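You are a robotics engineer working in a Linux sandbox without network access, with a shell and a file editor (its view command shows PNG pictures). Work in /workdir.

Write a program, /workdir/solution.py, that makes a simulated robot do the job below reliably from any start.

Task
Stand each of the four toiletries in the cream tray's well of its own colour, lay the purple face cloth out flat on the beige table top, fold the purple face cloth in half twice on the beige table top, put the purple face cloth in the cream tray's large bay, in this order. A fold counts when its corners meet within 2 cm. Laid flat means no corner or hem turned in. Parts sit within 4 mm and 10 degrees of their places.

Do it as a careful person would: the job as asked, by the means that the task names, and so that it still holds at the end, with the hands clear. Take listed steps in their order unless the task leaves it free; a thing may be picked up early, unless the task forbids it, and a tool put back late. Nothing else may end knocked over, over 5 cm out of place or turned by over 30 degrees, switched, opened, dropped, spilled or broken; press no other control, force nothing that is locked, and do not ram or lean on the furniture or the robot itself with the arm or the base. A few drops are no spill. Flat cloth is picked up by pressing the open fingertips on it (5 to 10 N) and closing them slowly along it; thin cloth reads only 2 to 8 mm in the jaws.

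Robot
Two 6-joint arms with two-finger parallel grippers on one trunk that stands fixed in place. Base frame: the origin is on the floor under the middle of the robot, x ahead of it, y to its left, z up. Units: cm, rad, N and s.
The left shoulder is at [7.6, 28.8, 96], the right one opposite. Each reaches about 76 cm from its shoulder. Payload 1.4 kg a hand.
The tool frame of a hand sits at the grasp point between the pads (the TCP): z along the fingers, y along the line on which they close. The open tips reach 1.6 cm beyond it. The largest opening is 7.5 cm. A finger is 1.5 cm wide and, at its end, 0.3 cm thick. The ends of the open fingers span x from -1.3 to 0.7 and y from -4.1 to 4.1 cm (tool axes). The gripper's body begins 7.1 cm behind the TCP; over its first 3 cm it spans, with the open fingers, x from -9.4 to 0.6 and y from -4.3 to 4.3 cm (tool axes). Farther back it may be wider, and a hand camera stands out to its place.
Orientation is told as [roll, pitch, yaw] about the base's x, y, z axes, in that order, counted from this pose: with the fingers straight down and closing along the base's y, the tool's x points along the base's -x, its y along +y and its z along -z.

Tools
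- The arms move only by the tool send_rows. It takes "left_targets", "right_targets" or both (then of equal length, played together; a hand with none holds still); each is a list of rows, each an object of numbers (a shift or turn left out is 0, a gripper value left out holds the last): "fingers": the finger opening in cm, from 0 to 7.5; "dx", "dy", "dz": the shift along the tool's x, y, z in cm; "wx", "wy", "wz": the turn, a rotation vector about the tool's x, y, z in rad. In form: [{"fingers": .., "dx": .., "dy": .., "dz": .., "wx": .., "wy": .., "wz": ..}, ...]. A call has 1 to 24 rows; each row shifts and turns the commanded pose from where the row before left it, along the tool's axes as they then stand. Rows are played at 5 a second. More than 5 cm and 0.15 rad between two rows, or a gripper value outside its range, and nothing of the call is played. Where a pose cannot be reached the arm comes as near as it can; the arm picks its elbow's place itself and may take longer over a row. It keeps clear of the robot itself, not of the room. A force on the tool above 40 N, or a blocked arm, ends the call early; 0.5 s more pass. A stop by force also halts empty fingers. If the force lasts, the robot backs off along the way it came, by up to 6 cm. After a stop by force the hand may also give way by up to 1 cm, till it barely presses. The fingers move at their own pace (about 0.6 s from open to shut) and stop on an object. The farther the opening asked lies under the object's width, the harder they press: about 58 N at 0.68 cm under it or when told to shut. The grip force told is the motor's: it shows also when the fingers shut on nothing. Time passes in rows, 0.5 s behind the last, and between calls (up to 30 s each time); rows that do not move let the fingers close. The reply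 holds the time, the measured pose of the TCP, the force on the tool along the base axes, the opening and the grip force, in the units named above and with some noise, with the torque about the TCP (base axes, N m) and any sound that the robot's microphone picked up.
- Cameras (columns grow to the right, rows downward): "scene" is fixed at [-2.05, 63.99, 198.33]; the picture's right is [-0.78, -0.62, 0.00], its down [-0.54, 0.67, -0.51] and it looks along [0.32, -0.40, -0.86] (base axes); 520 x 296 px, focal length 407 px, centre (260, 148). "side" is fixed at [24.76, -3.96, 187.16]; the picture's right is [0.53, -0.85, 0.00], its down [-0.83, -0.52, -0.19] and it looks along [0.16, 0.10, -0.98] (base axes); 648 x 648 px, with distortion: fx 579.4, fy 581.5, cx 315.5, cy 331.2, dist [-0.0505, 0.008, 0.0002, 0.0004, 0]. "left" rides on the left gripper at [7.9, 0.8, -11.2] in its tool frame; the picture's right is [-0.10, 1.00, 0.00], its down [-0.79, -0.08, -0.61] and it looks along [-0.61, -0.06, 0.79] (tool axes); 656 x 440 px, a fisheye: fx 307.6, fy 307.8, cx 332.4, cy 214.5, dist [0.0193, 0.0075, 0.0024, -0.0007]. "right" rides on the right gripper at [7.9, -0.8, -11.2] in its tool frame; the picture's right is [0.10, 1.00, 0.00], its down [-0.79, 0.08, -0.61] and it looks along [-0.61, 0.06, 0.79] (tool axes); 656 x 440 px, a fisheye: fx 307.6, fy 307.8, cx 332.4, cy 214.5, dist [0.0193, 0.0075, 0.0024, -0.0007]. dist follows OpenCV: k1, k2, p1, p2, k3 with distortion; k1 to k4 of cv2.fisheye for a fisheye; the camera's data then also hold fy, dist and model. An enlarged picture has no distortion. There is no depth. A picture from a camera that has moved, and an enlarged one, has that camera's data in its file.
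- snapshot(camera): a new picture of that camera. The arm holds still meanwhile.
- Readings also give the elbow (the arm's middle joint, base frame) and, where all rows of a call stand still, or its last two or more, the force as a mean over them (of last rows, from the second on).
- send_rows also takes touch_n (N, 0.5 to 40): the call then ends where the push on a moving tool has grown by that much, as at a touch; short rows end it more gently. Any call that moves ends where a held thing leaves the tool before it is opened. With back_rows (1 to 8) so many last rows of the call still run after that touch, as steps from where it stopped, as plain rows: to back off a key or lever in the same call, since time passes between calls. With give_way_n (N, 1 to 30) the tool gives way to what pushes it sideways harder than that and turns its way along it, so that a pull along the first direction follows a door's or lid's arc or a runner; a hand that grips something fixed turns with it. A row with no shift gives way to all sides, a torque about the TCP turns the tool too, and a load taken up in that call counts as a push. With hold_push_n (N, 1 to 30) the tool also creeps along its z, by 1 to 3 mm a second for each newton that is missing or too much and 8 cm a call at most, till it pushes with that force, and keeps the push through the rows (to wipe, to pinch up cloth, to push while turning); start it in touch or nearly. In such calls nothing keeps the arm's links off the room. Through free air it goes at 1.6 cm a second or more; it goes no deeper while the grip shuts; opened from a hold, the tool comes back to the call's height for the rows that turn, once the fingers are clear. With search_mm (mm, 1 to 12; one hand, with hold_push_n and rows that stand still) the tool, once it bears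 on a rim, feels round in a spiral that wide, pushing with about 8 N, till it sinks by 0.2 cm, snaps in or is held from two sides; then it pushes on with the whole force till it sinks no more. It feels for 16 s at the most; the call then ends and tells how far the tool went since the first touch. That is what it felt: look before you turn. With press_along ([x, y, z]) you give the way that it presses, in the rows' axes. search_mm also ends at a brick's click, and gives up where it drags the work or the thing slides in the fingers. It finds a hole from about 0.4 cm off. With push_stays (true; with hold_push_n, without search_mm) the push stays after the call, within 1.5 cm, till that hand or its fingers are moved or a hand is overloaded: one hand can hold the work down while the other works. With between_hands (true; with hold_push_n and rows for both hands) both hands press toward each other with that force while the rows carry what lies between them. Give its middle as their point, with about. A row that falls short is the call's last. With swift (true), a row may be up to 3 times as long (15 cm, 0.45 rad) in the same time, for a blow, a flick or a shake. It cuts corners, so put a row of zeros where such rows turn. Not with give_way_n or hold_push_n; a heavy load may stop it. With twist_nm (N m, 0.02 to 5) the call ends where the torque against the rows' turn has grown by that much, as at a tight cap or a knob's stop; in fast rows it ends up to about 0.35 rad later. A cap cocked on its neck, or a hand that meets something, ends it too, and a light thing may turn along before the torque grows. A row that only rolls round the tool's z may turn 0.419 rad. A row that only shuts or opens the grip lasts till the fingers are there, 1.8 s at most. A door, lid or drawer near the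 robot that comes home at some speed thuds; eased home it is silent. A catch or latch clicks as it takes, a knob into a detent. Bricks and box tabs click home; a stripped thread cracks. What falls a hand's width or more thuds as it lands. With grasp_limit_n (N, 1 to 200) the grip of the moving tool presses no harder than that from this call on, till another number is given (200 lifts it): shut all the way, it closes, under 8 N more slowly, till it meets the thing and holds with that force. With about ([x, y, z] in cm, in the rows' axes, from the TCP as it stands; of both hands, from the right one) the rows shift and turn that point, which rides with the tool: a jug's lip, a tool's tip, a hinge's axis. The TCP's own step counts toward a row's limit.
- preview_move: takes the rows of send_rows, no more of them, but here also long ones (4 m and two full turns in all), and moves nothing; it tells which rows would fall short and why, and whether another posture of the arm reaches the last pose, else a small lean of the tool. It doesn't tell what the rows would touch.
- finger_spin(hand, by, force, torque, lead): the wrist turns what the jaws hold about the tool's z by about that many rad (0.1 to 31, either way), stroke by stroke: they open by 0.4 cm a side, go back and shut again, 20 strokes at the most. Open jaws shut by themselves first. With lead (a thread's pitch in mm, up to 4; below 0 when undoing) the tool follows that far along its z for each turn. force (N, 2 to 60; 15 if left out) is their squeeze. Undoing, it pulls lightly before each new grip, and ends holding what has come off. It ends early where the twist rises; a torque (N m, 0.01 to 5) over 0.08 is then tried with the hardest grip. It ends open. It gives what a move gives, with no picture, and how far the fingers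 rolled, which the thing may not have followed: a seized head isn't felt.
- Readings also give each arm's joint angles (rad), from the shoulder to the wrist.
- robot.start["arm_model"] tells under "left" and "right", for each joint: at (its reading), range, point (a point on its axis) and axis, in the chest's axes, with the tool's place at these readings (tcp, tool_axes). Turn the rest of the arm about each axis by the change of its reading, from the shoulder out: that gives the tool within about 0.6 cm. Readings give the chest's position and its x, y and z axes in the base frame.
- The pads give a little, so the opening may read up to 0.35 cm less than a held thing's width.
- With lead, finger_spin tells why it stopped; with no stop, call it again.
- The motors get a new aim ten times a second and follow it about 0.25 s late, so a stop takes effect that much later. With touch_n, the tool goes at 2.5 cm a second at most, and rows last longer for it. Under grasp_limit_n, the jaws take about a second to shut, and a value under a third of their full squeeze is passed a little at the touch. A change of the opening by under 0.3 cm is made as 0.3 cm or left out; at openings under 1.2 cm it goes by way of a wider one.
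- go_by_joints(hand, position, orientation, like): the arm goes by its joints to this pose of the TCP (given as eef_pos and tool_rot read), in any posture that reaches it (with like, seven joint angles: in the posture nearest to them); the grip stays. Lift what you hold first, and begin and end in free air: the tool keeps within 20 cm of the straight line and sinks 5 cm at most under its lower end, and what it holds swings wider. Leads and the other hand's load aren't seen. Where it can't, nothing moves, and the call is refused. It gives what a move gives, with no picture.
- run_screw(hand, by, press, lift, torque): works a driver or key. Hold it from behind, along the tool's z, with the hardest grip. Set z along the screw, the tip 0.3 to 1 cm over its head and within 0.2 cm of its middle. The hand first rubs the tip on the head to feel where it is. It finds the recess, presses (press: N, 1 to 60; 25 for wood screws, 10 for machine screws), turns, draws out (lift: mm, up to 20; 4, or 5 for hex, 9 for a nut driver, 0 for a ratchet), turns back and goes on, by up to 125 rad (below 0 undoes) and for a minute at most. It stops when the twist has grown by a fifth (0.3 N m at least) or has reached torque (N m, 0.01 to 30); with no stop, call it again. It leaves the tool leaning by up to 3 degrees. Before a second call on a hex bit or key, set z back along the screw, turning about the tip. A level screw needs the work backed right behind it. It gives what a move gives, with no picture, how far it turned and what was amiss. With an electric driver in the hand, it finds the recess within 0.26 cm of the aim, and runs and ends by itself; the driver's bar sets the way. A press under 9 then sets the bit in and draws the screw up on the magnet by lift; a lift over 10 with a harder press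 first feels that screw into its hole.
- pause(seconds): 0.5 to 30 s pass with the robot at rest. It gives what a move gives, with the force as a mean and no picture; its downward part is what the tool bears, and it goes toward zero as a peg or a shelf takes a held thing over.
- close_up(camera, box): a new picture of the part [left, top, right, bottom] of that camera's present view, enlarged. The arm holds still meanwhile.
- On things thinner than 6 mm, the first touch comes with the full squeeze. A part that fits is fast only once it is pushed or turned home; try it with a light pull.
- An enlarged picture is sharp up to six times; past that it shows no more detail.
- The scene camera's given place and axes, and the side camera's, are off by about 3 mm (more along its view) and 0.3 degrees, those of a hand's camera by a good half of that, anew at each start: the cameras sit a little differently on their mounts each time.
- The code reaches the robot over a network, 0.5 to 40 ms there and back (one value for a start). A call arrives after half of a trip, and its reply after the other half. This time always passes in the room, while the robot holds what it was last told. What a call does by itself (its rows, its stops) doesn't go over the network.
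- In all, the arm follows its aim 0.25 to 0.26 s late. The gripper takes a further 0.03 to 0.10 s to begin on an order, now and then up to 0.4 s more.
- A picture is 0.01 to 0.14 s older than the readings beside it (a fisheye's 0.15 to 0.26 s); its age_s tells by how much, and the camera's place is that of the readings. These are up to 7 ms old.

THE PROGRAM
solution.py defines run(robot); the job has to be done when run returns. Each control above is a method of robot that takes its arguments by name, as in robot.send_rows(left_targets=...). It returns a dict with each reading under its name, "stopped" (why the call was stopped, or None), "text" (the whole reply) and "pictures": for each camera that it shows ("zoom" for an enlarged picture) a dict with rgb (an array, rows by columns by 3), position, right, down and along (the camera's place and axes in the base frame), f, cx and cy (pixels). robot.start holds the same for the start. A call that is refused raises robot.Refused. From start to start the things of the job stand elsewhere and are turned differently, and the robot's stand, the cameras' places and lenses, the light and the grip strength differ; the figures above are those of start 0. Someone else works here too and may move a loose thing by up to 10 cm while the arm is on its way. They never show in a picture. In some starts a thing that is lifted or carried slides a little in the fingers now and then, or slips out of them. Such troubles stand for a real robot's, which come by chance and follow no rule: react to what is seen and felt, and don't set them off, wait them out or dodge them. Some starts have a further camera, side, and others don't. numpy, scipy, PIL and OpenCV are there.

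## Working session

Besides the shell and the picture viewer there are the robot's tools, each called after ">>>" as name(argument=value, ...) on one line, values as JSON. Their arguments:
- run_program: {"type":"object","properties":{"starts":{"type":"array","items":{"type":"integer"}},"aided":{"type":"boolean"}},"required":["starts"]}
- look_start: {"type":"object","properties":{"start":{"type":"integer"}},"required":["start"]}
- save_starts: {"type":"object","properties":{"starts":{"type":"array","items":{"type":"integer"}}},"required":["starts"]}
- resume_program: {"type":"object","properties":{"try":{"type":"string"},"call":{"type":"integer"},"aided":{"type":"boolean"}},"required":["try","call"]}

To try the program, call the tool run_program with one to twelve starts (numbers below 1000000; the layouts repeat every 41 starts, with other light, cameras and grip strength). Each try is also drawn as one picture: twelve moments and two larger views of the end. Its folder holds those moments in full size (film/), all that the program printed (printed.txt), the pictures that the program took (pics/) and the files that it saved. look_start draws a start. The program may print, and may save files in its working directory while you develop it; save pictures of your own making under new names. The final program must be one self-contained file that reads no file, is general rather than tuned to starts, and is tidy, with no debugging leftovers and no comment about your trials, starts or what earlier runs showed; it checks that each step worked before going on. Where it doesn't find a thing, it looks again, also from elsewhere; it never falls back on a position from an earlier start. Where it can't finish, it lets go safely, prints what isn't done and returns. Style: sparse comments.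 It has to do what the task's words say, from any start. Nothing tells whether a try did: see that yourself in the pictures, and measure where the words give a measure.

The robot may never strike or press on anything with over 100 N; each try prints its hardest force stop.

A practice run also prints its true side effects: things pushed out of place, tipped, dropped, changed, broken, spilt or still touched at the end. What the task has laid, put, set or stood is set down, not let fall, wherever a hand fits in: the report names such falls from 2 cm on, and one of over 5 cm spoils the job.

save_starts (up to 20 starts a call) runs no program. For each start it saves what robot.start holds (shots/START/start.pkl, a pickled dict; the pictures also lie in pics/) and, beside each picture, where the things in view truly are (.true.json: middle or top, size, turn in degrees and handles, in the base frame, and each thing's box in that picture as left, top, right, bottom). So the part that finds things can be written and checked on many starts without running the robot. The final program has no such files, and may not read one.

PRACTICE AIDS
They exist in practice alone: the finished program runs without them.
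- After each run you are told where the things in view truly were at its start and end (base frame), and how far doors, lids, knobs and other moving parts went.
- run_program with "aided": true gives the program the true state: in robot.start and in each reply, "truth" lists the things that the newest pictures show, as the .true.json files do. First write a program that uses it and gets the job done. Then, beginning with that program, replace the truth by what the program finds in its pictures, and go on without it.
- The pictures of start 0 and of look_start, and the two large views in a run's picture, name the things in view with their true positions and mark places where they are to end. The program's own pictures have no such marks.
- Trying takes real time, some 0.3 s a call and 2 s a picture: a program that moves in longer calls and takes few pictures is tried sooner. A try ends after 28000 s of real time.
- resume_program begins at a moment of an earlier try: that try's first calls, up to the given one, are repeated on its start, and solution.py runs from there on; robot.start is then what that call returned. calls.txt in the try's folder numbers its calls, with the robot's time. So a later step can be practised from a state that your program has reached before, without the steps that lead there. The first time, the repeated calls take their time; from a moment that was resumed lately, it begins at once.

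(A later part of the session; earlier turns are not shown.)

```bash
cd /workdir && cat src/j_cloth.py src/h_outline.py src/x_trace.py src/y_cloth.py src/y_full.py
```

```text
def best_place(bot, red):
    """(score, middle) of the best place for the flat cloth, with the red tray at the pose `red`."""
    world, half = bot.world, CLOTH_SIDE / 2
    middles = np.stack(np.mgrid[42.5:52:1.0, -20:22:0.5], -1).reshape(-1, 2)
    edge = middles[:, None] + sides([half, half], 13, 0)[0]
    gaps = [world.on_table(edge) - 0.5, world.from_leaflet(edge) - 0.5, box_distance(within(world.pose('kit'), edge), KIT_HALF)]
    if red is not None:
        gaps.append(box_distance(within(red, edge), RED_HALF))
    room = np.min(gaps, (0, 2))
    reach = np.max([norm(middles + [half - 1.3, np.sign(arm.kin.base[1]) * (half - 1.3)] - arm.kin.base) for arm in bot.arms], 0)
    score = np.minimum(room, 3.5) + 0.1 * np.minimum(room, 7) - 0.05 * reach - np.maximum(reach - 58, 0) - 0.1 * np.abs(middles[:, 0] - 44.5)
    return score.max(), middles[score.argmax()]


class Flattener:
    """Works the cloth toward lying flat at its place, one move at a time."""

    def __init__(self, hands):
        self.hands, self.bot = hands, hands.bot
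        self.inset, self.layers = 2.0, 1
        self.begin(np.zeros((0, 2)))

    def begin(self, own_corners):
        self.held_at, self.own_corners = np.zeros((0, 2)), own_corners
        self.largest, self.stalls = 0.0, 0

    def worth(self, corner):
        fresh = norm(self.held_at - corner.at).min(initial=9) > 4
        own = norm(self.own_corners - corner.at).min(initial=9) < 5
        return corner.squareness * (1 if fresh else 0.7) + 0.25 * fresh * (corner.angle < 2.2) + 0.6 * own + self.hands.whim()

    def pair_worth(self, a, b):
        """How likely the cloth is to hang flat when held at these two corners."""
        span = norm(a.at - b.at)
        straight = min(max((run for run, edge in zip(c.runs, c.edges) if edge @ (o.at - c.at) > 0.95 * span), default=0) for c, o in ((a, b), (b, a)))
        return self.worth(a) + self.worth(b) + 0.4 * min(straight / span, 1) - 0.15 * max(span - CLOTH_SIDE - 1.5, 0)

    def axes(self, arm, corner):
        heading = arm.heading(corner.at)
        yaw = heading + wrap(bearing(corner.edges[0]) - heading, np.pi / 2) if self.layers > 1 else None
        return self.hands.pinch_axes(arm, corner.at + self.inset * corner.inward, yaw)

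    def best_pair(self, outline):
        """The two corners to lift the cloth by, {arm: (corner, tool axes)}; None if it has to be drawn over first."""
        hands, left, right = self.hands, self.bot.left, self.bot.right
        pairs = sorted(((self.pair_worth(a, b), a, b) for a, b in itertools.permutations(outline.corners, 2)
                        if a.at[1] > b.at[1] and norm(a.at - b.at) > 10), key=lambda p: -p[0])
        for worth, a, b in pairs:
            if worth < pairs[0][0] - 0.45 or hands.setbacks % 3 == 2:
                break
            spots = {arm: c.at + self.inset * c.inward for arm, c in ((left, a), (right, b))}
            axes = {left: self.axes(left, a), right: self.axes(right, b)}
            if all(np.isfinite(cost) for cost, _ in axes.values()):
                if all(hands.apart({arm: by_tip(lifted(spots[arm], z), R) for arm, (_, R) in axes.items()}) > 3.0 for z in (75, 81)):
                    return {left: (a, axes[left][1]), right: (b, axes[right][1])}
        return None

    def draw_over(self, outline, place, high):
        """Drags the cloth by its best corner across its place, so that the rest of it trails within the other hand's reach."""
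        hands, options = self.hands, []
        side = 1 if outline.centre[1] < place[1] else -1
        for corner, arm in itertools.product(outline.corners, self.bot.arms):
            start = corner.at + self.inset * corner.inward
            cost, R = self.axes(arm, corner)
            for x, beyond in itertools.product((34, 38, 42, 46), (12, 8, 4, 0, -4)):
                goal = np.array([x, place[1] + side * beyond])
                if norm(goal - arm.kin.base) < 59 and (high or norm(goal - start) > 6):
                    room = self.bot.world.clearance(lifted(np.linspace(start, goal, 8)[2:], 75)).min()
                    detour = 0.01 * abs(x - start[0]) - 0.02 * beyond - 0.03 * min(room, 8)
                    options.append((0.3 * cost - self.worth(corner) + 0.01 * start[0] + detour, corner, arm, R, goal))
        cost, corner, arm, R, goal = min(options, key=lambda o: o[0], default=[np.inf] * 5)
        if not np.isfinite(cost):
            raise Trouble('no corner of the cloth can be reached')
        self.bot.make_way(arm, corner.at, goal, place - [0, side * 12])
        hands.pinch({arm: (corner, R)}, self.inset, self.layers)
        start, yaw = arm.tip[:2], facing(R)
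        stops = [(start + (goal - start) * t, z) for t, z in zip(np.linspace(0, 1, 6), (76.5, 77.5, 77.5, 77.5, 77, 74.9))]
        if self.bot.world.clearance(lifted(np.linspace(start, goal, 20)[1:], 76)).min() < 4:
            stops = [(start, 84)] + [(xy, 84) for xy, _ in stops[1:]] + stops[-1:]
        if high:
            back = np.array([goal[0], place[1] - side * 8])
            stops = [(start, 80), (start, 96), ((start + back) / 2, 105)]
            stops += [(back + (goal - back) * t, z) for t, z in ((0, 107), (0.3, 94), (0.6, 83), (0.9, 77), (1, 74.9))]
        hands.carry({arm: [hands.carrying(arm, lifted(xy, z), yaw + t * wrap(arm.heading(goal) - yaw))
                           for (xy, z), t in zip(stops, np.linspace(0, 1, len(stops)))]}, step=3.0)
        hands.release([arm])
        self.held_at, self.own_corners = np.zeros((0, 2)), goal[None] if high else np.zeros((0, 2))
        return (place + goal) / 2 if high else (outline.centre + goal - start + goal) / 2

    def spread(self, pair, place):
        """Lifts the cloth with both hands, draws it taut and lays it down with the side up that was up."""
        bot, hands, arms = self.bot, self.hands, self.bot.arms
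        corners = hands.pinch(pair, self.inset, self.layers)
        line = bot.left.tip[:2] - bot.right.tip[:2]
        away = sum(corner.inward for corner in corners.values()) @ left_of(unit(line)) > 0.3
        span, end = norm(line), place[0] + (1 if away else -1) * (CLOTH_SIDE / 2 - 1.2)
        yaws = {arm: np.clip(facing(arm.pose[1]) + np.pi / 2 - bearing(line), -0.6, 0.6) for arm in arms}

        def hangs_free(x):
            hem = lifted(np.c_[np.full(7, x), place[1] + np.linspace(-15, 15, 7)], 78)
            tips = {arm: np.array([x, place[1] + np.sign(arm.kin.base[1]) * 11, 108]) for arm in arms}
            return x > 26 and bot.world.clearance(hem).min() > 1 and all(hands.reaching(arm, tip, yaws[arm]) for arm, tip in tips.items())

        tops = end + (-1 if away else 1) * np.arange(31.0, 15, -1.5)
        top = next(filter(hangs_free, tops), tops[-1])

        def through(*stops):
            return {arm: [hands.carrying(arm, [x, place[1] + np.sign(arm.kin.base[1]) * apart / 2, z], yaws[arm]) for x, z, apart in stops]
                    for arm in arms}

        middle = np.clip((bot.left.tip[0] + bot.right.tip[0]) / 2, 36, 55)
        ways = through((middle, 90, span - 1), ((middle + top) / 2, 100, span - 1), (top, 108, span - 1))
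        hands.carry({arm: [hands.carrying(arm, arm.tip + 4 * UP, facing(arm.pose[1]))] + way for arm, way in ways.items()}, 3.0, 1)
        for span in np.arange(min(span + 1, 42), 43, 2.0):
            hands.carry(through((top, 108, span)), rest=1)
            taut = norm(bot.left.tip - bot.right.tip)
            trace('stretch', bot, span, taut, away)
            if span - taut > 1.3:
                break
        stops = ((-0.03, 106), (0.33, 90), (0.7, 79.5), (0.96, 76), (1, 74.9))
        hands.carry(through(*((top + t * (end - top), z, taut + 0.2) for t, z in stops)), rest=1)
        self.held_at, self.own_corners = np.array([arm.tip[:2] for arm in arms]), np.zeros((0, 2))
        hands.release(arms)
        return place

    def advance(self, outline, place, folds):
        """Makes the next move, and tells where the cloth should lie after it. Well inside a corner, only the top layer is caught."""
        self.inset, self.layers = 4.6 if folds else 2.0, 2 ** folds
        self.stalls = 0 if outline.area > 1.08 * self.largest else self.stalls + 1
        self.largest = max(self.largest, outline.area)
        if folds == 2 or self.stalls > 3:
            self.largest = 0.0
            return self.draw_over(outline, place, True)
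        pair = self.best_pair(outline)
        return self.spread(pair, place) if pair else self.draw_over(outline, place, False)


class Corner:
    """A point of the cloth's outline: its place, the ways along its two edges and how far these run straight."""

    def __init__(self, ring, seen, k, step):
        def stretch(sign, start, end):
            return ring[(k + sign * np.arange(round(start / step), round(end / step) + 1)) % len(ring)]

        lines = []
        for sign in (1, -1):
            points = stretch(sign, 0.8, 3.6)
            way = np.linalg.svd(points - points.mean(0))[2][0]
            lines.append((points.mean(0), way * np.sign(way @ (points[-1] - points[0]))))
        (a, u), (b, v) = lines
        self.edges, self.inward = np.array([u, v]), unit(u + v)
        self.angle = math.acos(np.clip(u @ v, -1, 1))
        apex = a + u * np.linalg.lstsq(np.c_[u, -v], b - a, rcond=1e-3)[0][0]
        self.blunt = norm(ring - apex).min()
        self.at = apex if self.blunt < 0.6 else ring[k]
        self.runs = []
        for sign in (1, -1):
            points = stretch(sign, 0.8, 32) - self.at
            bulge = np.abs(np.tril(left_of(unit(points)) @ points.T)).max(1)
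            self.runs.append(norm(points[np.argmax(np.r_[bulge > 0.3 + 0.025 * norm(points), True]) - 1]))
        self.seen = seen[(k + np.arange(-8, 9)) % len(ring)].mean() > 0.7

    @property
    def squareness(self):
        """About 1 for one of the cloth's own corners lying free, less for the end of a fold."""
        right = math.exp(-((self.angle - np.pi / 2) / 0.3) ** 2)
        return right * (0.5 + 0.25 * np.minimum(np.array(self.runs) / 10, 1).sum()) / (1 + (self.blunt / 0.8) ** 2)


class Outline:
    """The cloth's outline on the table top, merged from some views."""
    CELL, STEP = 0.15, 0.2

    def __init__(self, views, centre, half=36.0, z=TABLE_Z + 0.3):
        self.views = views
        self.origin = np.asarray(centre[:2]) - half
        cells = self.origin + self.CELL * np.stack(np.mgrid[:2 * half / self.CELL, :2 * half / self.CELL], -1)
        cloth, bare = np.zeros((2,) + cells.shape[:2], bool)
        for view in views:
            purple = view.colour('purple')
            clear = ~purple & ~view.hidden & (view.table | view.colour('red') | ~view.by_fingers) & (view.value > 30)
            close = norm(cells - view.origin[:2]) < 1.9 * (view.origin[2] - z)
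            found = view.at(blur(np.dstack([purple, clear]), 0.7), lifted(cells, z)) > 0.5
            cloth |= found[..., 0] & close
            bare |= found[..., 1] & close
        parts = blobs(grown(grown(cloth & ~bare, -1), 1), 20 / self.CELL ** 2)
        self.found, self.corners = bool(parts), []
        if not parts:
            return
        self.mask = ndimage.binary_fill_holes(parts[0])
        self.area, self.centre = self.mask.sum() * self.CELL ** 2, cells[self.mask].mean(0)
        pixels = max(cv2.findContours(self.mask.astype(np.uint8), cv2.RETR_EXTERNAL, cv2.CHAIN_APPROX_NONE)[0], key=len)[:, 0, ::-1]
        seen = grown(bare & ~self.mask, 5)[tuple(pixels.T)]
        ring = ndimage.gaussian_filter1d(cells[tuple(pixels.T)], 1.2, axis=0, mode='wrap')
        length = np.r_[0, np.cumsum(norm(np.diff(ring, axis=0)))]
        even = np.arange(0, length[-1], self.STEP)
        self.ring = np.stack([np.interp(even, length, c) for c in ring.T], -1)
        self.seen = np.interp(even, length, seen) > 0.5
        ahead, back = (np.roll(self.ring, k, 0) - self.ring for k in (-10, 10))
        bend = wrap(bearing(ahead) - bearing(-back))
        bend *= np.sign(bend.sum())
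        peaks = np.nonzero((bend == ndimage.maximum_filter1d(bend, 21, mode='wrap')) & (bend > 0.6))[0]
        self.corners = [c for c in (Corner(self.ring, self.seen, k, self.STEP) for k in peaks) if c.seen]

    def nearest(self, xy, within):
        near = [c for c in self.corners if norm(c.at - xy) < within]
        return min(near, key=lambda c: norm(c.at - xy), default=None)

    def box(self):
        """The rectangle that fits best, as its four corners, and how far the outline strays from it near each of them."""
        (x, y), size, angle = cv2.minAreaRect(self.ring.astype(np.float32))
        pose, half = np.array([x, y, rad(angle)]), np.array(size) / 2
        local = within(pose, self.ring)
        side = np.argmin(np.c_[half - local, half + local], 1)
        lines = []
        for k in range(4):
            points = self.ring[side == k] if (side == k).sum() > 5 else self.ring
            vx, vy, px, py = cv2.fitLine(points.astype(np.float32), cv2.DIST_HUBER, 0.2, 0.01, 0.01).ravel()
            lines.append((np.array([-vy, vx]), vx * py - vy * px))
        corners = np.array([np.linalg.lstsq(np.array([a[0], b[0]]), np.array([a[1], b[1]]), rcond=1e-3)[0]
                            for a, b in zip(lines, lines[1:] + lines[:1])], float)
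        return corners, norm(corners[:, None] - self.ring).min(1)


def hem_shift(view, edge, inward):
    """How far inward of `edge` a close view shows the cloth's outline; None if it shows none there."""
    close = Outline([view], edge, 12)
    if not close.found:
        return None
    local = within(np.r_[edge, bearing(inward)], close.ring[close.seen])
    local = local[(np.abs(local[:, 0]) < 3.5) & (np.abs(local[:, 1]) < 4.5)]
    return np.median(local[:, 0]) if len(local) > 8 else None


def hem_and_fold(view, corner, way, along, radius):
    """How far from a corner of the lower layer its hem and a fold of this radius lie; None if the view hides the fold."""
    close = Outline([view], corner + 7 * (way + along), 22)
    if not close.found:
        return None
    u, v = (close.ring - corner) @ way, (close.ring - corner) @ along
    straight = close.seen & (np.abs(np.roll(u, 4) - np.roll(u, -4)) < 0.6) & (v > 0.5) & (v < 8)
    hem, fold = u[straight & (u > -0.5) & (u < 3)], u[straight & (np.abs(u - 16) < 6)]
    if len(fold) < 6:
        return None
    slope = (np.median(fold) - (view.origin[:2] - corner) @ way) / (view.origin[2] - TABLE_Z)
    return np.median(hem) if len(hem) > 5 else 0.0, np.median(fold) - slope * (radius - 0.3) - radius * (math.hypot(1, slope) - 1)


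import pickle, time, traceback
_log = open('log.txt', 'w') if __name__ != '__main__' else None
_S = dict(t=0, n=0, T={}, t0=time.time(), calls=0)
np.set_printoptions(suppress=True, linewidth=200, precision=2)
NAMES = dict(blue='shower gel bottle', orange='shampoo bottle', pink='hand cream jar', green='deodorant stick')


def say(*a):
    _log.write('%5.1f ' % _S['t'] + ' '.join(str(round(x, 2) if isinstance(x, float) else x) for x in a) + '\n'); _log.flush()
< truncated lines 260-280 >
...(im,'%.0f'%(10*c.squareness),px(c.at-3*c.inward),0,.4,(0,0,0),1)
    if C is not None:
        for i,p in enumerate(C):cv2.circle(im,px(p),2,(255,255,0),-1);cv2.putText(im,str(i),px(np.array(p[:2])+[.5,-.7]),0,.35,(255,255,0),1)
    for p in marks:cv2.drawMarker(im,px(p),(255,0,0),1,8,1)
    return im


def corners():
    return np.array(_S['T']['purple face cloth']['own_corners']) if 'purple face cloth' in _S['T'] else None


def keep(im, tag):
    _S['k'] = _S.get('k', 0) + 1
    cv2.imwrite('c%02d_%s.png' % (_S['k'], tag), np.ascontiguousarray(im[:, :, ::-1]))
    return _S['k']


def trace(kind, bot, *a):
    if kind == 'send':
        rows, reply = a
        say('  send', _S['calls'], [(m.name[0], len(r), m.pose[0].round(2).tolist(), m.opening, m.force.round().tolist()) for m, r in rows.items()], (bot.stopped or '')[:110])
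        if _S.get('cine'):
            cine(bot, _S['cine'])
    elif kind == 'look':
        arm, v = a; _S['n'] += 1; W = bot.world
        pickle.dump(dict(x=W.x, known=W.known, filled=W.filled, loose=W.loose, leaflet=W.leaflet, cov=W.cov, slack=arm.slack, calls=_S['calls'], origin=v.origin, axes=v.axes, tint=v.tint, arm=arm.name, pose=arm.pose, held=arm.held,
                         pic=dict(rgb=cv2.imencode('.jpg', v.raw[:, :, ::-1], [1, 97])[1], f=v.focal[0], fy=v.focal[1], cx=v.centre[0], cy=v.centre[1], dist=v.dist), T=_S['T']), open('v%03d.pkl' % _S['n'], 'wb'))
        say(' look', _S['n'], arm.name, [len(g[1]) for g in v.fit.lines], v.confirms, 'kit', W.pose('kit'), 'red', W.pose('red'), 'sl', np.degrees(arm.slack).round(1), 'real', round(time.time() - _S['t0']))
    elif kind == 'load':
        arm, v, foot, axis, share = a; c = arm.held[0]; t = _S['T'].get(NAMES[c]); k = _S['T'].get('cream shower kit tray')
        seat = placed(bot.world.pose('kit'), well(c)); extra = ''
        if t and k: extra = 'true', np.array(t['centre'][:2]) - placed(np.r_[k['centre'][:2], rad(k['yaw'])], well(c)), t.get('foot_top_z'), t.get('tilt')
        say(' load', c, 'off', foot[:2] - seat, 'z', foot[2], 'tilt', np.degrees(axis[:2]), 'moved', foot - arm.load()[1], 'share', share, *extra)
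    elif kind == 'outline':
        o = a[0]; k = keep(draw(o, corners()), 'o'); t = _S['T'].get('purple face cloth', {})
        pickle.dump(dict(ring=o.ring, seen=o.seen, T=t, views=list(range(_S['n'] - len(o.views) + 1, _S['n'] + 1)), centre=o.centre), open('o%02d.pkl' % k, 'wb'))
        say('OUTLINE', k, 'seen', o.seen.mean(), 'area', o.area / CLOTH_SIDE ** 2, 'open', t.get('lies_open'), t.get('own_corners'), 'call', _S['calls'])
    elif kind == 'close':
        arm, o, old, c = a
        if o.found:
            o.centre = old.at; k = keep(draw(o, corners(), half=8, marks=[old.at]), 'n')
        say(' close', arm.name, _S.get('k'), 'shift', c and c.at - old.at, c and c.squareness, 'true', corners() is not None and norm(corners()[:, :2] - (c or old).at).min())
    elif kind == 'pinch':
        say(' PINCH', [(m.name[0], m.opening, (m.tip - lifted(xy, 0)).round(1).tolist(), m.force.round().tolist(), round(math.degrees(facing(R))), round(math.degrees(math.acos(min(1, -R[2, 2]))))) for m, (xy, R) in a[0].items()])
    elif kind == 'under':
        arm, o, end, c = a
        if o.found:
            o.centre = end; keep(draw(o, corners(), half=8, marks=[end]), 'u')
        say(' under', arm.name, _S.get('k'), 'shift', c and c.at - end, c and c.squareness, 'true', cs())
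    elif kind == 'laid':
        say(' laid', [(m.name[0], (m.tip - lifted(xy, 0)).round(1).tolist()) for m, xy in a[0].items()], cs())
    elif kind == 'lower':
        say(' LOWER', _S['calls'], [(m.name[0], l and round(float(l), 2), round(float(a[1][m]), 1), m.opening) for m, l in a[0].items()], 'hem', a[2], 'view', _S['n'], cs())
    elif kind == 'scoop':
        say(' SCOOP', [(m.name[0], m.opening, round(float((m.tip[:2] - e) @ i), 1), round(math.degrees(facing(R))), round(math.degrees(math.acos(min(1, -R[2, 2])))), m.force.round().tolist()) for m, (e, i, R) in a[0].items()], cs())
    elif kind == 'peek':
        v, xy, outward = a; _S['k'] = _S.get('k', 0) + 1; p = dict(v.picture); p['rgb'] = cv2.imencode('.png', p['rgb'][:, :, ::-1])[1]
        pickle.dump(dict(pic=p, C=corners(), at=xy, outward=outward, tint=v.tint, view=_S['n'], stage=_S.get('stage')), open('z%02d.pkl' % _S['k'], 'wb'))
        say(' peek', _S['k'], xy, (v.picture['position'] - lifted(xy, 75)).round(1))
    elif kind == 'mid':
        if corners() is None: return
        spots, = a; c = corners()[:, :2]
        if min(m.opening for m in spots) > 2:
            q = near_and_far(c); _S['idx'] = np.array([[norm(c - p).argmin() for p in pair] for pair in q]); _S['mids'] = q.mean(0); _S['ahead'] = unit((q[1] - q[0]).sum(0))
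        ahead = _S['ahead']
        say(' MID', [(m.name[0], 'aim', round(float((xy - mid) @ ahead), 2), 'tip', round(float((m.tip[:2] - mid) @ ahead), 2), round(float((m.tip[:2] - mid) @ left_of(ahead)), 1), m.opening) for (m, (xy, R)), mid in zip(spots.items(), _S['mids'])], 'sides', norm(c[_S['idx'][0]] - c[_S['idx'][1]]), 'z', corners()[_S['idx'].ravel(), 2], 'view', _S['n'])
    elif kind == 'hang':
        bot.robot.snapshot(camera='left'); r = bot.robot.snapshot(camera='right')
        if corners() is not None: say(' HANG', [(m.tip.round(1).tolist(), m.opening) for m in bot.arms], (corners()[_S['idx'].T.ravel()] - np.repeat([m.tip for m in bot.arms], 2, 0)).round(1).tolist())
    elif kind == 'tent':
        spots, cc = a
        bot.play({arm: [by_tip(lifted(xy, 76.0), R)] for arm, (xy, R) in spots.items()}, step=1.5, rest=2)
        a = mismatch(bot, cc),
        if corners() is None: return say(' TENT', a[0].round(2).tolist())
        c = corners()[:, :2][_S['idx']]; along = unit((bot.left.tip - bot.right.tip)[:2])
        true = [[(2 * m.tip[:2] - c[0, k] - c[1, k]) @ left_of(along), (c[0, k] - c[1, k]) @ along, norm(c[0, k] - c[1, k])] for k, m in enumerate(bot.arms)]
        say(' TENT', a[0].round(2).tolist(), 'true', np.round(true, 2).tolist(), [m.opening for m in bot.arms], 'view', _S['n'])
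    elif kind == 'bottles':
        say('BOTTLES', _S['calls'], truth_bottles())
    elif kind == 'glance':
        if _S.get('filming'): [bot.look(m) for m in bot.arms]
    elif kind == 'film':
        if _S.get('filming'):
            film(bot.robot, a[0][:2] - [8, 0], 20, cam='scene')
    elif kind == 'stage':
        _S['stage'] = a
        say('STAGE', _S['calls'], *a, corners() is not None and spread4(), cs())
        if a[0] and 'idx' in _S: say('FOLD', a[0], *(fold1() if a[0] == 1 else fold2(a[2])))
    elif kind == 'trouble':
        say('TROUBLE', _S['calls'], str(a[0])[:150], '' if isinstance(a[0], Trouble) else traceback.format_exc()[-900:])
    else:
        say(kind, _S['calls'], *a)


def mismatch(bot, corners):
    along, shifts = unit((bot.left.tip - bot.right.tip)[:2]), []
    for k, arm in enumerate(bot.arms):
        close, middle = Outline([bot.look(arm)], arm.tip, 20), corners[:, k].mean(0)
        near, far = (close.nearest(middle + 0.87 * (xy - middle), 3.5) if close.found else None for xy in corners[:, k])
        shifts.append([(2 * arm.tip[:2] - near.at - far.at) @ left_of(along), (near.at - far.at) @ along] if near and far else [np.nan] * 2)
    return np.array(shifts)


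def cs():
    c = corners()
    return None if c is None else c.round(1).tolist()


def truth_bottles():
    k = _S['T'].get('cream shower kit tray')
    return k and {c: ((np.array(_S['T'][n]['centre'][:2]) - placed(np.r_[k['centre'][:2], rad(k['yaw'])], well(c))).round(1).tolist(), _S['T'][n]['foot_top_z'][0]) for c, n in NAMES.items()}


def film(robot, centre, half=22, tag='f', cam=None):
    cam = cam or ('side' if _S.get('side', True) else 'scene')
    if cam not in _S:
        try:
            _S[cam] = robot.snapshot(camera=cam)['pictures'][cam]
        except robot.Refused:
            _S['side'] = False
            return film(robot, centre, half, tag)
    p = _S[cam]
    d = lifted(centre, 77) - p['position']; z = d @ p['along']
    u, v, s = p['cx'] + p['f'] * (d @ p['right']) / z, p['cy'] + p['f'] * (d @ p['down']) / z, p['f'] * half / z
    h, w = p['rgb'].shape[:2]
    im = robot.close_up(camera=cam, box=[int(max(u - s, 0)), int(max(v - s, 0)), int(min(u + s, w)), int(min(v + s, h))])['pictures']['zoom']['rgb']
    k = keep(cv2.resize(im, None, fx=400 / max(im.shape), fy=400 / max(im.shape), interpolation=cv2.INTER_AREA), tag)
    say('FILM', k, {a: b for a, b in _S['T'].get('purple face cloth', {}).items() if a not in ('name', 'corners')})


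def revive(robot, run, call=10 ** 9):
    import glob
    spy(robot)
    robot.start['pictures'] = pickle.load(open('/workdir/shots/0/start.pkl', 'rb'))['pictures']
    bot = Bot(robot); W = bot.world
    ds = [pickle.load(open(f, 'rb')) for f in sorted(glob.glob('/workdir/runs/%s/v*.pkl' % run))]
    d = [d for d in ds if d.get('calls', 0) <= call][-1]
    W.x, W.known, W.filled, W.loose, W.leaflet = d['x'], d['known'], d['filled'], d.get('loose', {}), d.get('leaflet')
    W.cov = d.get('cov', np.diag(np.square(([0.002] * 6 + [0.002] * 3 + [0.1] * 3) * 2 + [0.1, 0.1, 0.001] + [0.1, 0.1, 0.005] * 2)))
    for arm in bot.arms:
        arm.tint = [e['tint'] for e in ds if e['arm'] == arm.name][0]
    return bot


def spread4():
    c = corners()[:, :2]
    D = np.sort([norm(a - b) for a, b in itertools.combinations(c, 2)])
    return D.round(1).tolist()


def variant():
    import os
    for k in range(1000):
        try:
            os.mkdir('/workdir/view/lock%d' % k)
            return k
        except FileExistsError:
            pass


def layers(order, way):
    """corners L1..L4 relative to L1: (u away from the robot, v outward, z)"""
    c = corners()[list(order)]; d = c[:, :2] - c[0, :2]; u = left_of(way) * np.sign(left_of(way)[0])
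    return 'L1', c[0].round(1).tolist(), 'L2..4', np.c_[d @ u, d @ way, c[:, 2]][1:].round(1).tolist(), 'spread', spread4()[-1]


def zoom_dump(bot, arm, view, c, half=4.5, tag='z'):
    uv = view.project(c); h = half * view.focal[0] / norm(c - view.origin)
    box = np.clip([uv[0] - h, uv[1] - h, uv[0] + h, uv[1] + h], 0, [656, 440] * 2).astype(int).tolist()
    z = bot.robot.close_up(camera=arm.name, box=box)['pictures']['zoom']
    _S['k'] = _S.get('k', 0) + 1
    pickle.dump(dict(rgb=cv2.imencode('.png', z['rgb'][:, :, ::-1])[1], f=z['f'], cx=z['cx'], cy=z['cy'], origin=view.origin, axes=view.axes, C=corners(), at=c, tint=view.tint, tag=tag, view=_S['n']), open('z%02d.pkl' % _S['k'], 'wb'))
    return z


def own(order):
    """like layers, in the frame of the stack's own lower sheet is not known: distances only"""
    c = corners()[list(order)]
    return {'%d%d' % (i + 1, j + 1): round(float(norm(c[i, :2] - c[j, :2])), 1) for i, j in itertools.combinations(range(4), 2)}, c.round(1).tolist()


def cine(bot, arm, box=(150, 60, 510, 420)):
    time.sleep(0.25)
    im = bot.robot.close_up(camera=arm.name, box=list(box))['pictures']['zoom']['rgb']
    k = keep(np.clip(cv2.resize(im, (420, 420), interpolation=cv2.INTER_AREA) * 1.3, 0, 255).astype(np.uint8), 'c')
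    say('CINE', k, arm.tip.round(1).tolist(), arm.opening, corners()[list(_S['order'])].round(1).tolist(), spread4()[-1])


def fold1():
    """top corner minus bottom corner, left and right: (u away from the robot, v to the left, z)"""
    c = corners(); top, bottom = c[_S['idx'][0]], c[_S['idx'][1]]
    v = unit((bottom[0] - bottom[1])[:2]); d = (top - bottom)[:, :2]
    return np.c_[d @ -left_of(v), d @ v, top[:, 2], bottom[:, 2]].round(1).tolist(), 'hems', norm((top[0] - top[1])[:2]).round(1), norm((bottom[0] - bottom[1])[:2]).round(1), 'idx', _S['idx'].ravel()


def fold2(side):
    """side: the lifted one (0 left); L1..L4"""
    (t0, t1), (b0, b1) = _S['idx'] if side == 0 else _S['idx'][:, ::-1]
    return layers((b1, t1, t0, b0), np.array([0, -1.0 if side == 0 else 1.0]))


def stack_trial(cloth, kind, opening):
    bot, hands = cloth.bot, cloth.hands
    o = cloth.look(); c = o.box()[0]; k = norm(c - cloth.open_corners[0]).argmin(); mid = c.mean(0)
    say('STACK', kind, opening, 'area', o.area / CLOTH_SIDE ** 2, *fold2(cloth.side))
    if kind is None:
        return
    diag = unit(c[k] - mid)
    e = unit(c[k] - c[k - 1]); e = e if abs(e[0]) > 0.7 else left_of(e)
    yaw = {'u': bearing(e) + np.pi / 2, 'v': bearing(e), 'd': bearing(diag)}[kind]
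    xy = mid + (2.0 if kind == 'd' else 1.0) * diag
    cost, R, arm = min(((*hands.pinch_axes(arm, xy, yaw, 75.5), arm) for arm in bot.arms), key=lambda option: option[0])
    hands.hover({arm: (xy, R)})
    bot.play({arm: [by_tip(lifted(xy, 78.2), R)]}, step=2.5, fingers=opening, rest=1)
    bot.play({arm: [by_tip(lifted(xy, z), R) for z in (76.3, 75.3, 73.8)]}, step=1.5, rest=1, press=True)
    z0, f0 = arm.tip[2], arm.force.round().tolist()
    bot.grip([arm], 0.0)
    at = arm.tip
    bot.play({arm: [by_tip(lifted(xy, z), R) for z in (77, 80, 86)]}, step=2.5, rest=2)
    v = bot.look(arm)
    say(' LIFT', arm.name, round(math.degrees(wrap(facing(R) - yaw, np.pi))), z0, f0, at[2], arm.opening, 'view', _S['n'], (corners() - arm.tip).round(1).tolist())
    bot.play({arm: [by_tip(lifted(xy, z), R) for z in (80, 77, 75.0)]}, step=1.5, rest=1, press=True)
    bot.play({arm: [by_tip(lifted(xy, z), R) for z in (75.05, 75.1, 75.15, 75.2)]}, fingers=np.linspace(2, opening, 5), rest=2)
    bot.rise({arm: arm.pose[0][2] + 7}, step=2.5)


def run(robot):
    import resource
    spy(robot)
    k = variant()
    if k % 2:
        Folder.WIDE, Folder.TWIST = 5.4, rad([-14, 14])
    say('VARIANT', k)
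    try:
        bot = Bot(robot)
        toiletries = Toiletries(bot)
        persist(toiletries.survey, 3)
        bot.world.berth = 0.5
        cloth = Cloth(bot, np.median(toiletries.cloth, 0) if len(toiletries.cloth) else None)
        cloth.tray.slides = 9
        real = cloth.even
        cloth.even = lambda o: real(o) or _S['t'] > 190
        while _S['t'] < (290 if cloth.folds else 250) and cloth.folds < 2:
            persist(cloth.step, 1)
        if cloth.folds == 2:
            trials = [('v', 7.2), ('u', 7.2), ('d', 7.2), ('v', 5.5), ('d', 5.5), ('u', 5.5)]
            for j in range(6):
                if _S['t'] < 310:
                    persist(lambda: stack_trial(cloth, *trials[(j + k) % 6]), 1)
            stack_trial(cloth, None, 0)
        cloth.hands.let_go()
    except Exception:
        print(traceback.format_exc()[-600:])
    say('END', resource.getrusage(resource.RUSAGE_SELF).ru_maxrss // 1024)
    print(_S['t'], _S['calls'], round(time.time() - _S['t0']), resource.getrusage(resource.RUSAGE_SELF).ru_maxrss // 1024)


_run, CLOTH_STEPS = run, 12


def run(robot):
    spy(robot)
    try:
        _run(robot)
    except Exception:
        print(traceback.format_exc()[-600:])
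    if corners() is not None:
        say('END', spread4(), cs(), truth_bottles())
    print(_S['t'], _S['calls'], round(time.time() - _S['t0']))
```

```bash
cd /workdir; cat dev/story.py; ls runs | tail -40
```

```text
"""story.py RUN..: one short line per cloth step"""
import sys,re
for r in sys.argv[1:]:
    out=[];cur=''
    for l in open('/workdir/runs/%s/log.txt'%r):
        t=l.split()[0] if l.split() else ''
        if 'BOTTLES' in l: out.append('B@%s'%t)
        elif 'OUTLINE' in l: m=re.search(r'OUTLINE (\d+) seen (\S+) area (\S+) open (\S+)',l); cur='o%s:%s'%(m[1],m[4])+('' if float(m[2])>.93 else '(seen%s)'%m[2])
        elif 'STAGE' in l: m=re.search(r'STAGE (\d+) (\S+) (\S+)',l); out.append('|%s f%s/%s'%(cur,m[2],m[3][0]))
        elif ' FOLD 1' in l: out.append(re.sub(r', 7\d\.\d','',l.split('FOLD 1')[1].split('hems')[0]).replace(' ',''))
        elif ' FOLD 2' in l: out.append(re.sub(r', 7\d\.\d','',l.split('L2..4')[1]).replace(' ','').replace('spread','=').strip())
        elif 'TROUBLE' in l: out.append('T(%s)'%' '.join(l.split()[3:])[:48])
        elif ' PINCH' in l: out.append('P'+','.join(a+b for a,b in re.findall(r"\('(\w)', ([\d.]+)",l)))
        elif ' SCOOP' in l: out.append('S'+','.join(a+b for a,b in re.findall(r"\('(\w)', ([\d.]+)",l)))
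        elif ' rim ' in l: out.append('rim')
    print(r[4:],' '.join(out),'\n')
061_start76
062_start76
063_start76
064_start76
065_start76
066_start76
067_start76
068_start164
068_start166
068_start169
068_start171
068_start173
068_start177
068_start181
068_start183
068_start188
068_start193
068_start197
068_start204
069_start211
069_start215
069_start216
069_start217
069_start233
069_start234
069_start236
069_start238
069_start239
069_start240
069_start241
070_start211
070_start215
070_start216
070_start217
070_start233
070_start234
070_start236
070_start238
070_start240
070_start241
```

```bash
cd /workdir && for r in runs/070_*; do echo $r; grep -E "FOLD 1" $r/log.txt | tail -1 | cut -c1-140; grep -E "LOWER" $r/log.txt | cut -c1-80; grep -E " STACK" $r/log.txt | head -1 | cut -c1-200; done; cat dev/f3.py; python3 dev/f3.py 068; python3 dev/f3.py 069
```

```text
runs/070_start211
136.3 FOLD 1 [[-1.5, -1.6, 74.3, 74.3], [0.7, -0.9, 74.3, 74.6]] hems 29.2 29.8 idx [2 1 3 0]
runs/070_start215
253.0 FOLD 1 [[-1.8, 0.3, 74.7, 74.5], [-1.2, 0.3, 74.8, 74.4]] hems 29.8 29.8 idx [3 2 0 1]
270.4  LOWER 150 [('r', 15.76, 6.2, 0.42)] hem 0.72 view 44 [[33.4, 12.9, 74.5],
272.4  LOWER 152 [('r', 15.49, 5.6, 0.42)] hem 0.7 view 45 [[33.4, 12.9, 74.5], 
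279.2 STACK d 7.2 area 0.29 L1 [33.4, 12.9, 74.3] L2..4 [[-1.8, 0.3, 74.7], [-0.9, 1.1, 75.6], [-1.5, -2.0, 76.1]] spread 3.2
runs/070_start216
233.4 FOLD 1 [[0.1, -0.7, 74.9, 74.3], [0.0, -0.6, 75.3, 74.4]] hems 29.6 29.7 idx [2 1 3 0]
257.4  LOWER 144 [('l', 15.14, 6.6, 0.47)] hem 1.0 view 44 [[33.5, -10.7, 74.4],
264.8 STACK v 5.5 area 0.28 L1 [33.5, -10.7, 74.3] L2..4 [[-0.1, 0.7, 75.3], [0.5, 0.5, 76.0], [-0.1, -1.1, 77.3]] spread 1.8
runs/070_start217
108.1 FOLD 1 [[-0.3, 0.9, 74.6, 74.3], [-1.2, 1.0, 74.8, 74.3]] hems 29.5 29.6 idx [3 2 0 1]
runs/070_start233
275.7 FOLD 1 [[1.0, 1.5, 75.2, 74.4], [0.4, 1.5, 75.1, 75.2]] hems 29.5 29.5 idx [0 3 1 2]
297.1  LOWER 155 [('r', 15.08, 6.5, 0.65)] hem 1.25 view 47 [[34.6, 6.3, 75.2], 
304.4 STACK v 5.5 area 0.29 L1 [33.5, 4.8, 74.3] L2..4 [[1.1, 1.6, 74.9], [0.5, 1.0, 75.4], [0.1, 0.8, 75.9]] spread 1.9
runs/070_start234
192.5 FOLD 1 [[0.2, -1.9, 74.9, 74.3], [0.2, -1.5, 74.9, 74.3]] hems 29.4 29.8 idx [3 0 2 1]
216.9  LOWER 123 [('l', 16.3, 6.8, 0.34)] hem 0.9 view 39 [[33.2, -1.7, 74.9], [
218.8  LOWER 125 [('l', 15.22, 4.8, 0.34)] hem 0.91 view 40 [[33.2, -1.7, 74.9],
229.0 STACK v 7.2 area 0.27 L1 [32.9, -0.2, 74.3] L2..4 [[0.2, 1.5, 74.9], [0.3, 0.3, 75.9], [0.1, 0.3, 76.5]] spread 1.5
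runs/070_start236
222.8 FOLD 1 [[0.7, -2.1, 75.5, 74.8], [1.0, -1.9, 74.6, 74.4]] hems 29.5 29.7 idx [3 2 0 1]
243.8  LOWER 151 [('l', 16.58, 6.9, 0.51)] hem 0.85 view 46 [[33.5, 0.1, 81.9], 
255.4  LOWER 153 [('l', 15.18, 4.5, 0.51)] hem 0.85 view 47 [[33.1, -2.4, 81.8],
262.1 STACK v 7.2 area 0.28 L1 [32.7, -4.9, 74.4] L2..4 [[0.9, 2.0, 74.6], [0.8, 1.1, 75.3], [-1.0, 0.6, 75.4]] spread 2.4
runs/070_start238
253.2 FOLD 1 [[-0.9, -1.7, 75.1, 74.8], [0.8, -2.0, 74.7, 74.4]] hems 29.8 29.5 idx [0 1 3 2]
275.4  LOWER 151 [('l', 15.45, 6.9, 0.68)] hem 1.35 view 45 [[33.3, -6.7, 78.5],
282.5 STACK u 5.5 area 0.29 L1 [32.9, -7.2, 74.4] L2..4 [[0.6, 2.0, 74.6], [0.7, 1.2, 75.5], [1.6, 1.3, 76.3]] spread 2.1
runs/070_start240
184.5 FOLD 1 [[0.3, -2.2, 74.9, 74.3], [-1.1, -1.9, 74.3, 74.3]] hems 29.6 29.9 idx [3 2 0 1]
205.8  LOWER 121 [('l', 17.43, 6.8, 0.26)] hem 1.16 view 35 [[32.7, -4.1, 80.9],
207.8  LOWER 123 [('l', 15.79, 3.5, 0.23)] hem 1.42 view 36 [[32.6, -7.8, 81.0],
214.8 STACK d 5.5 area 0.27 L1 [34.7, -8.8, 74.3] L2..4 [[-0.9, 1.9, 74.3], [0.4, -12.4, 75.4], [-2.9, -0.4, 75.0]] spread 14.4
runs/070_start241
187.7 FOLD 1 [[-4.4, 3.0, 74.3, 74.3], [-0.9, 1.9, 74.8, 74.3]] hems 28.8 27.5 idx [2 1 3 0]
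209.4  LOWER 118 [('r', 16.4, 6.5, 0.38)] hem 0.46 view 36 [[35.0, 3.6, 79.6], [
211.4  LOWER 120 [('r', 15.37, 4.4, 0.38)] hem 0.38 view 37 [[35.0, 5.3, 80.2], 
218.8 STACK u 7.2 area 0.28 L1 [38.0, 4.7, 74.3] L2..4 [[-3.8, 3.8, 74.3], [-3.6, 2.6, 76.4], [-3.7, 2.3, 77.5]] spread 5.4
import sys,re,glob,ast
import numpy as np
for f in sorted(sum([glob.glob('/workdir/runs/%s*/log.txt'%p) for p in sys.argv[1:]],[])):
    L=open(f).read().split('\n');lo=[];f1=None
    for l in L:
        if ' shape ' in l: sh=[float(x) for x in re.search(r'\[(.*?)\]',l)[1].split()]
        if ' FOLD 1' in l: f1=np.array(ast.literal_eval(l.split('FOLD 1')[1].split('hems')[0].strip()))[:,:2].tolist();lo=[]
        if ' SCOOP' in l and not lo: sc=ast.literal_eval(l[l.index('[('):l.index(')]')+2])[0]
        if ' LOWER' in l: t=ast.literal_eval(l[l.index('[('):l.index(')]')+2])[0];lo.append((t[1],t[2],round(float(l.split('hem')[1].split()[0]),1)))
        if ' FOLD 2' in l and lo:
            a=np.array(ast.literal_eval(l.split('L2..4')[1].split('spread')[0].strip()))
            print(f.split('start')[1][:3],sc[:5],lo,'a %.1f e %.1f b %.1f'%(a[0,1],a[1,1]-a[0,1],a[1,1]-a[2,1]),'u',a[:,0],'sh',sh);lo=[]
171 ('l', 0.62, 2.8, 1, 0) [(16.55, 7.0, 1.0), (15.4, 4.5, 1.0), (14.92, 3.8, 0.3)] a 1.8 e 0.5 b 0.8 u [-0.4  0.5 -0.3] sh [14.45, 15.34, 15.74, 16.55]
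177 ('r', 0.7, 2.4, -1, 0) [(15.55, 6.6, 1.7), (15.05, 5.4, 1.7)] a 1.2 e 0.4 b 1.9 u [ 1.2  1.6 -0.4] sh [14.29, 15.78, 16.84, 17.18]
181 ('l', 0.64, 2.2, -4, 5) [(15.43, 6.0, 0.6), (15.08, 5.0, 0.7)] a 0.7 e 0.4 b 2.5 u [ 1.4  2.4 -0.8] sh [14.02, 15.95, 16.94, 17.21]
193 ('r', 0.69, 2.6, 0, 0) [(16.68, 7.2, 0.9), (15.05, 4.3, -0.3)] a 1.8 e 0.5 b 0.4 u [0.1 0.9 1.1] sh [14.12, 15.48, 16.09, 16.64]
197 ('l', 0.42, 3.3, 2, 0) [(16.32, 6.3, 0.8), (14.94, 4.2, 0.5)] a 1.8 e 0.4 b 0.5 u [-0.3  0.4 -0.7] sh [14.55, 15.37, 16.04, 16.2]
211 ('l', 0.62, 2.8, 1, 0) [(15.76, 7.0, 0.9), (15.27, 5.7, 1.0)] a 0.4 e 0.6 b 2.0 u [-1.7 -1.3 -0.8] sh [14.48, 15.65, 16.46, 17.23]
215 ('r', 0.79, 2.8, -1, 0) [(16.09, 6.6, 0.7), (15.67, 5.1, 0.7), (15.17, 4.2, -0.2)] a 0.7 e 1.3 b 2.9 u [-4.2 -3.3 -1.9] sh [14.36, 15.86, 15.95, 16.75]
217 ('l', 0.66, 2.2, -6, 5) [(15.01, 5.9, 0.8)] a 0.6 e -0.1 b 1.5 u [-1.   1.5 -1.3] sh [14.0, 15.61, 16.56, 16.66]
234 ('l', 0.78, 2.6, 1, 0) [(15.69, 6.5, 0.9), (15.04, 5.3, 0.9)] a 0.4 e 1.0 b 3.1 u [-1.   0.4 -0.1] sh [14.51, 15.79, 16.94, 16.94]
236 ('l', 0.43, 2.8, 0, 0) [(15.28, 6.5, 0.9)] a 1.7 e -1.0 b 0.3 u [-1.1 -0.4  0.5] sh [14.4, 15.35, 16.17, 16.78]
238 ('l', 0.6, 2.5, -2, 0) [(15.42, 6.9, 1.6), (15.26, 6.1, 1.6)] a 1.1 e 0.2 b 1.1 u [ 0.1  0.2 -0.1] sh [14.66, 15.62, 15.7, 16.36]
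240 ('l', 0.65, 3.0, 2, 0) [(16.44, 6.6, 0.7), (15.28, 4.6, 0.8)] a 1.5 e -0.3 b 2.4 u [-2.8 -3.2  3.4] sh [13.64, 14.84, 15.14, 16.04]
241 ('r', 0.7, 2.7, 6, 0) [(15.52, 6.1, 0.4), (15.32, 6.2, 0.5), (15.1, 5.6, 0.5)] a 1.9 e 0.7 b 0.3 u [-0.4  2.3  2.1] sh [14.54, 15.22, 16.77, 16.87]
```

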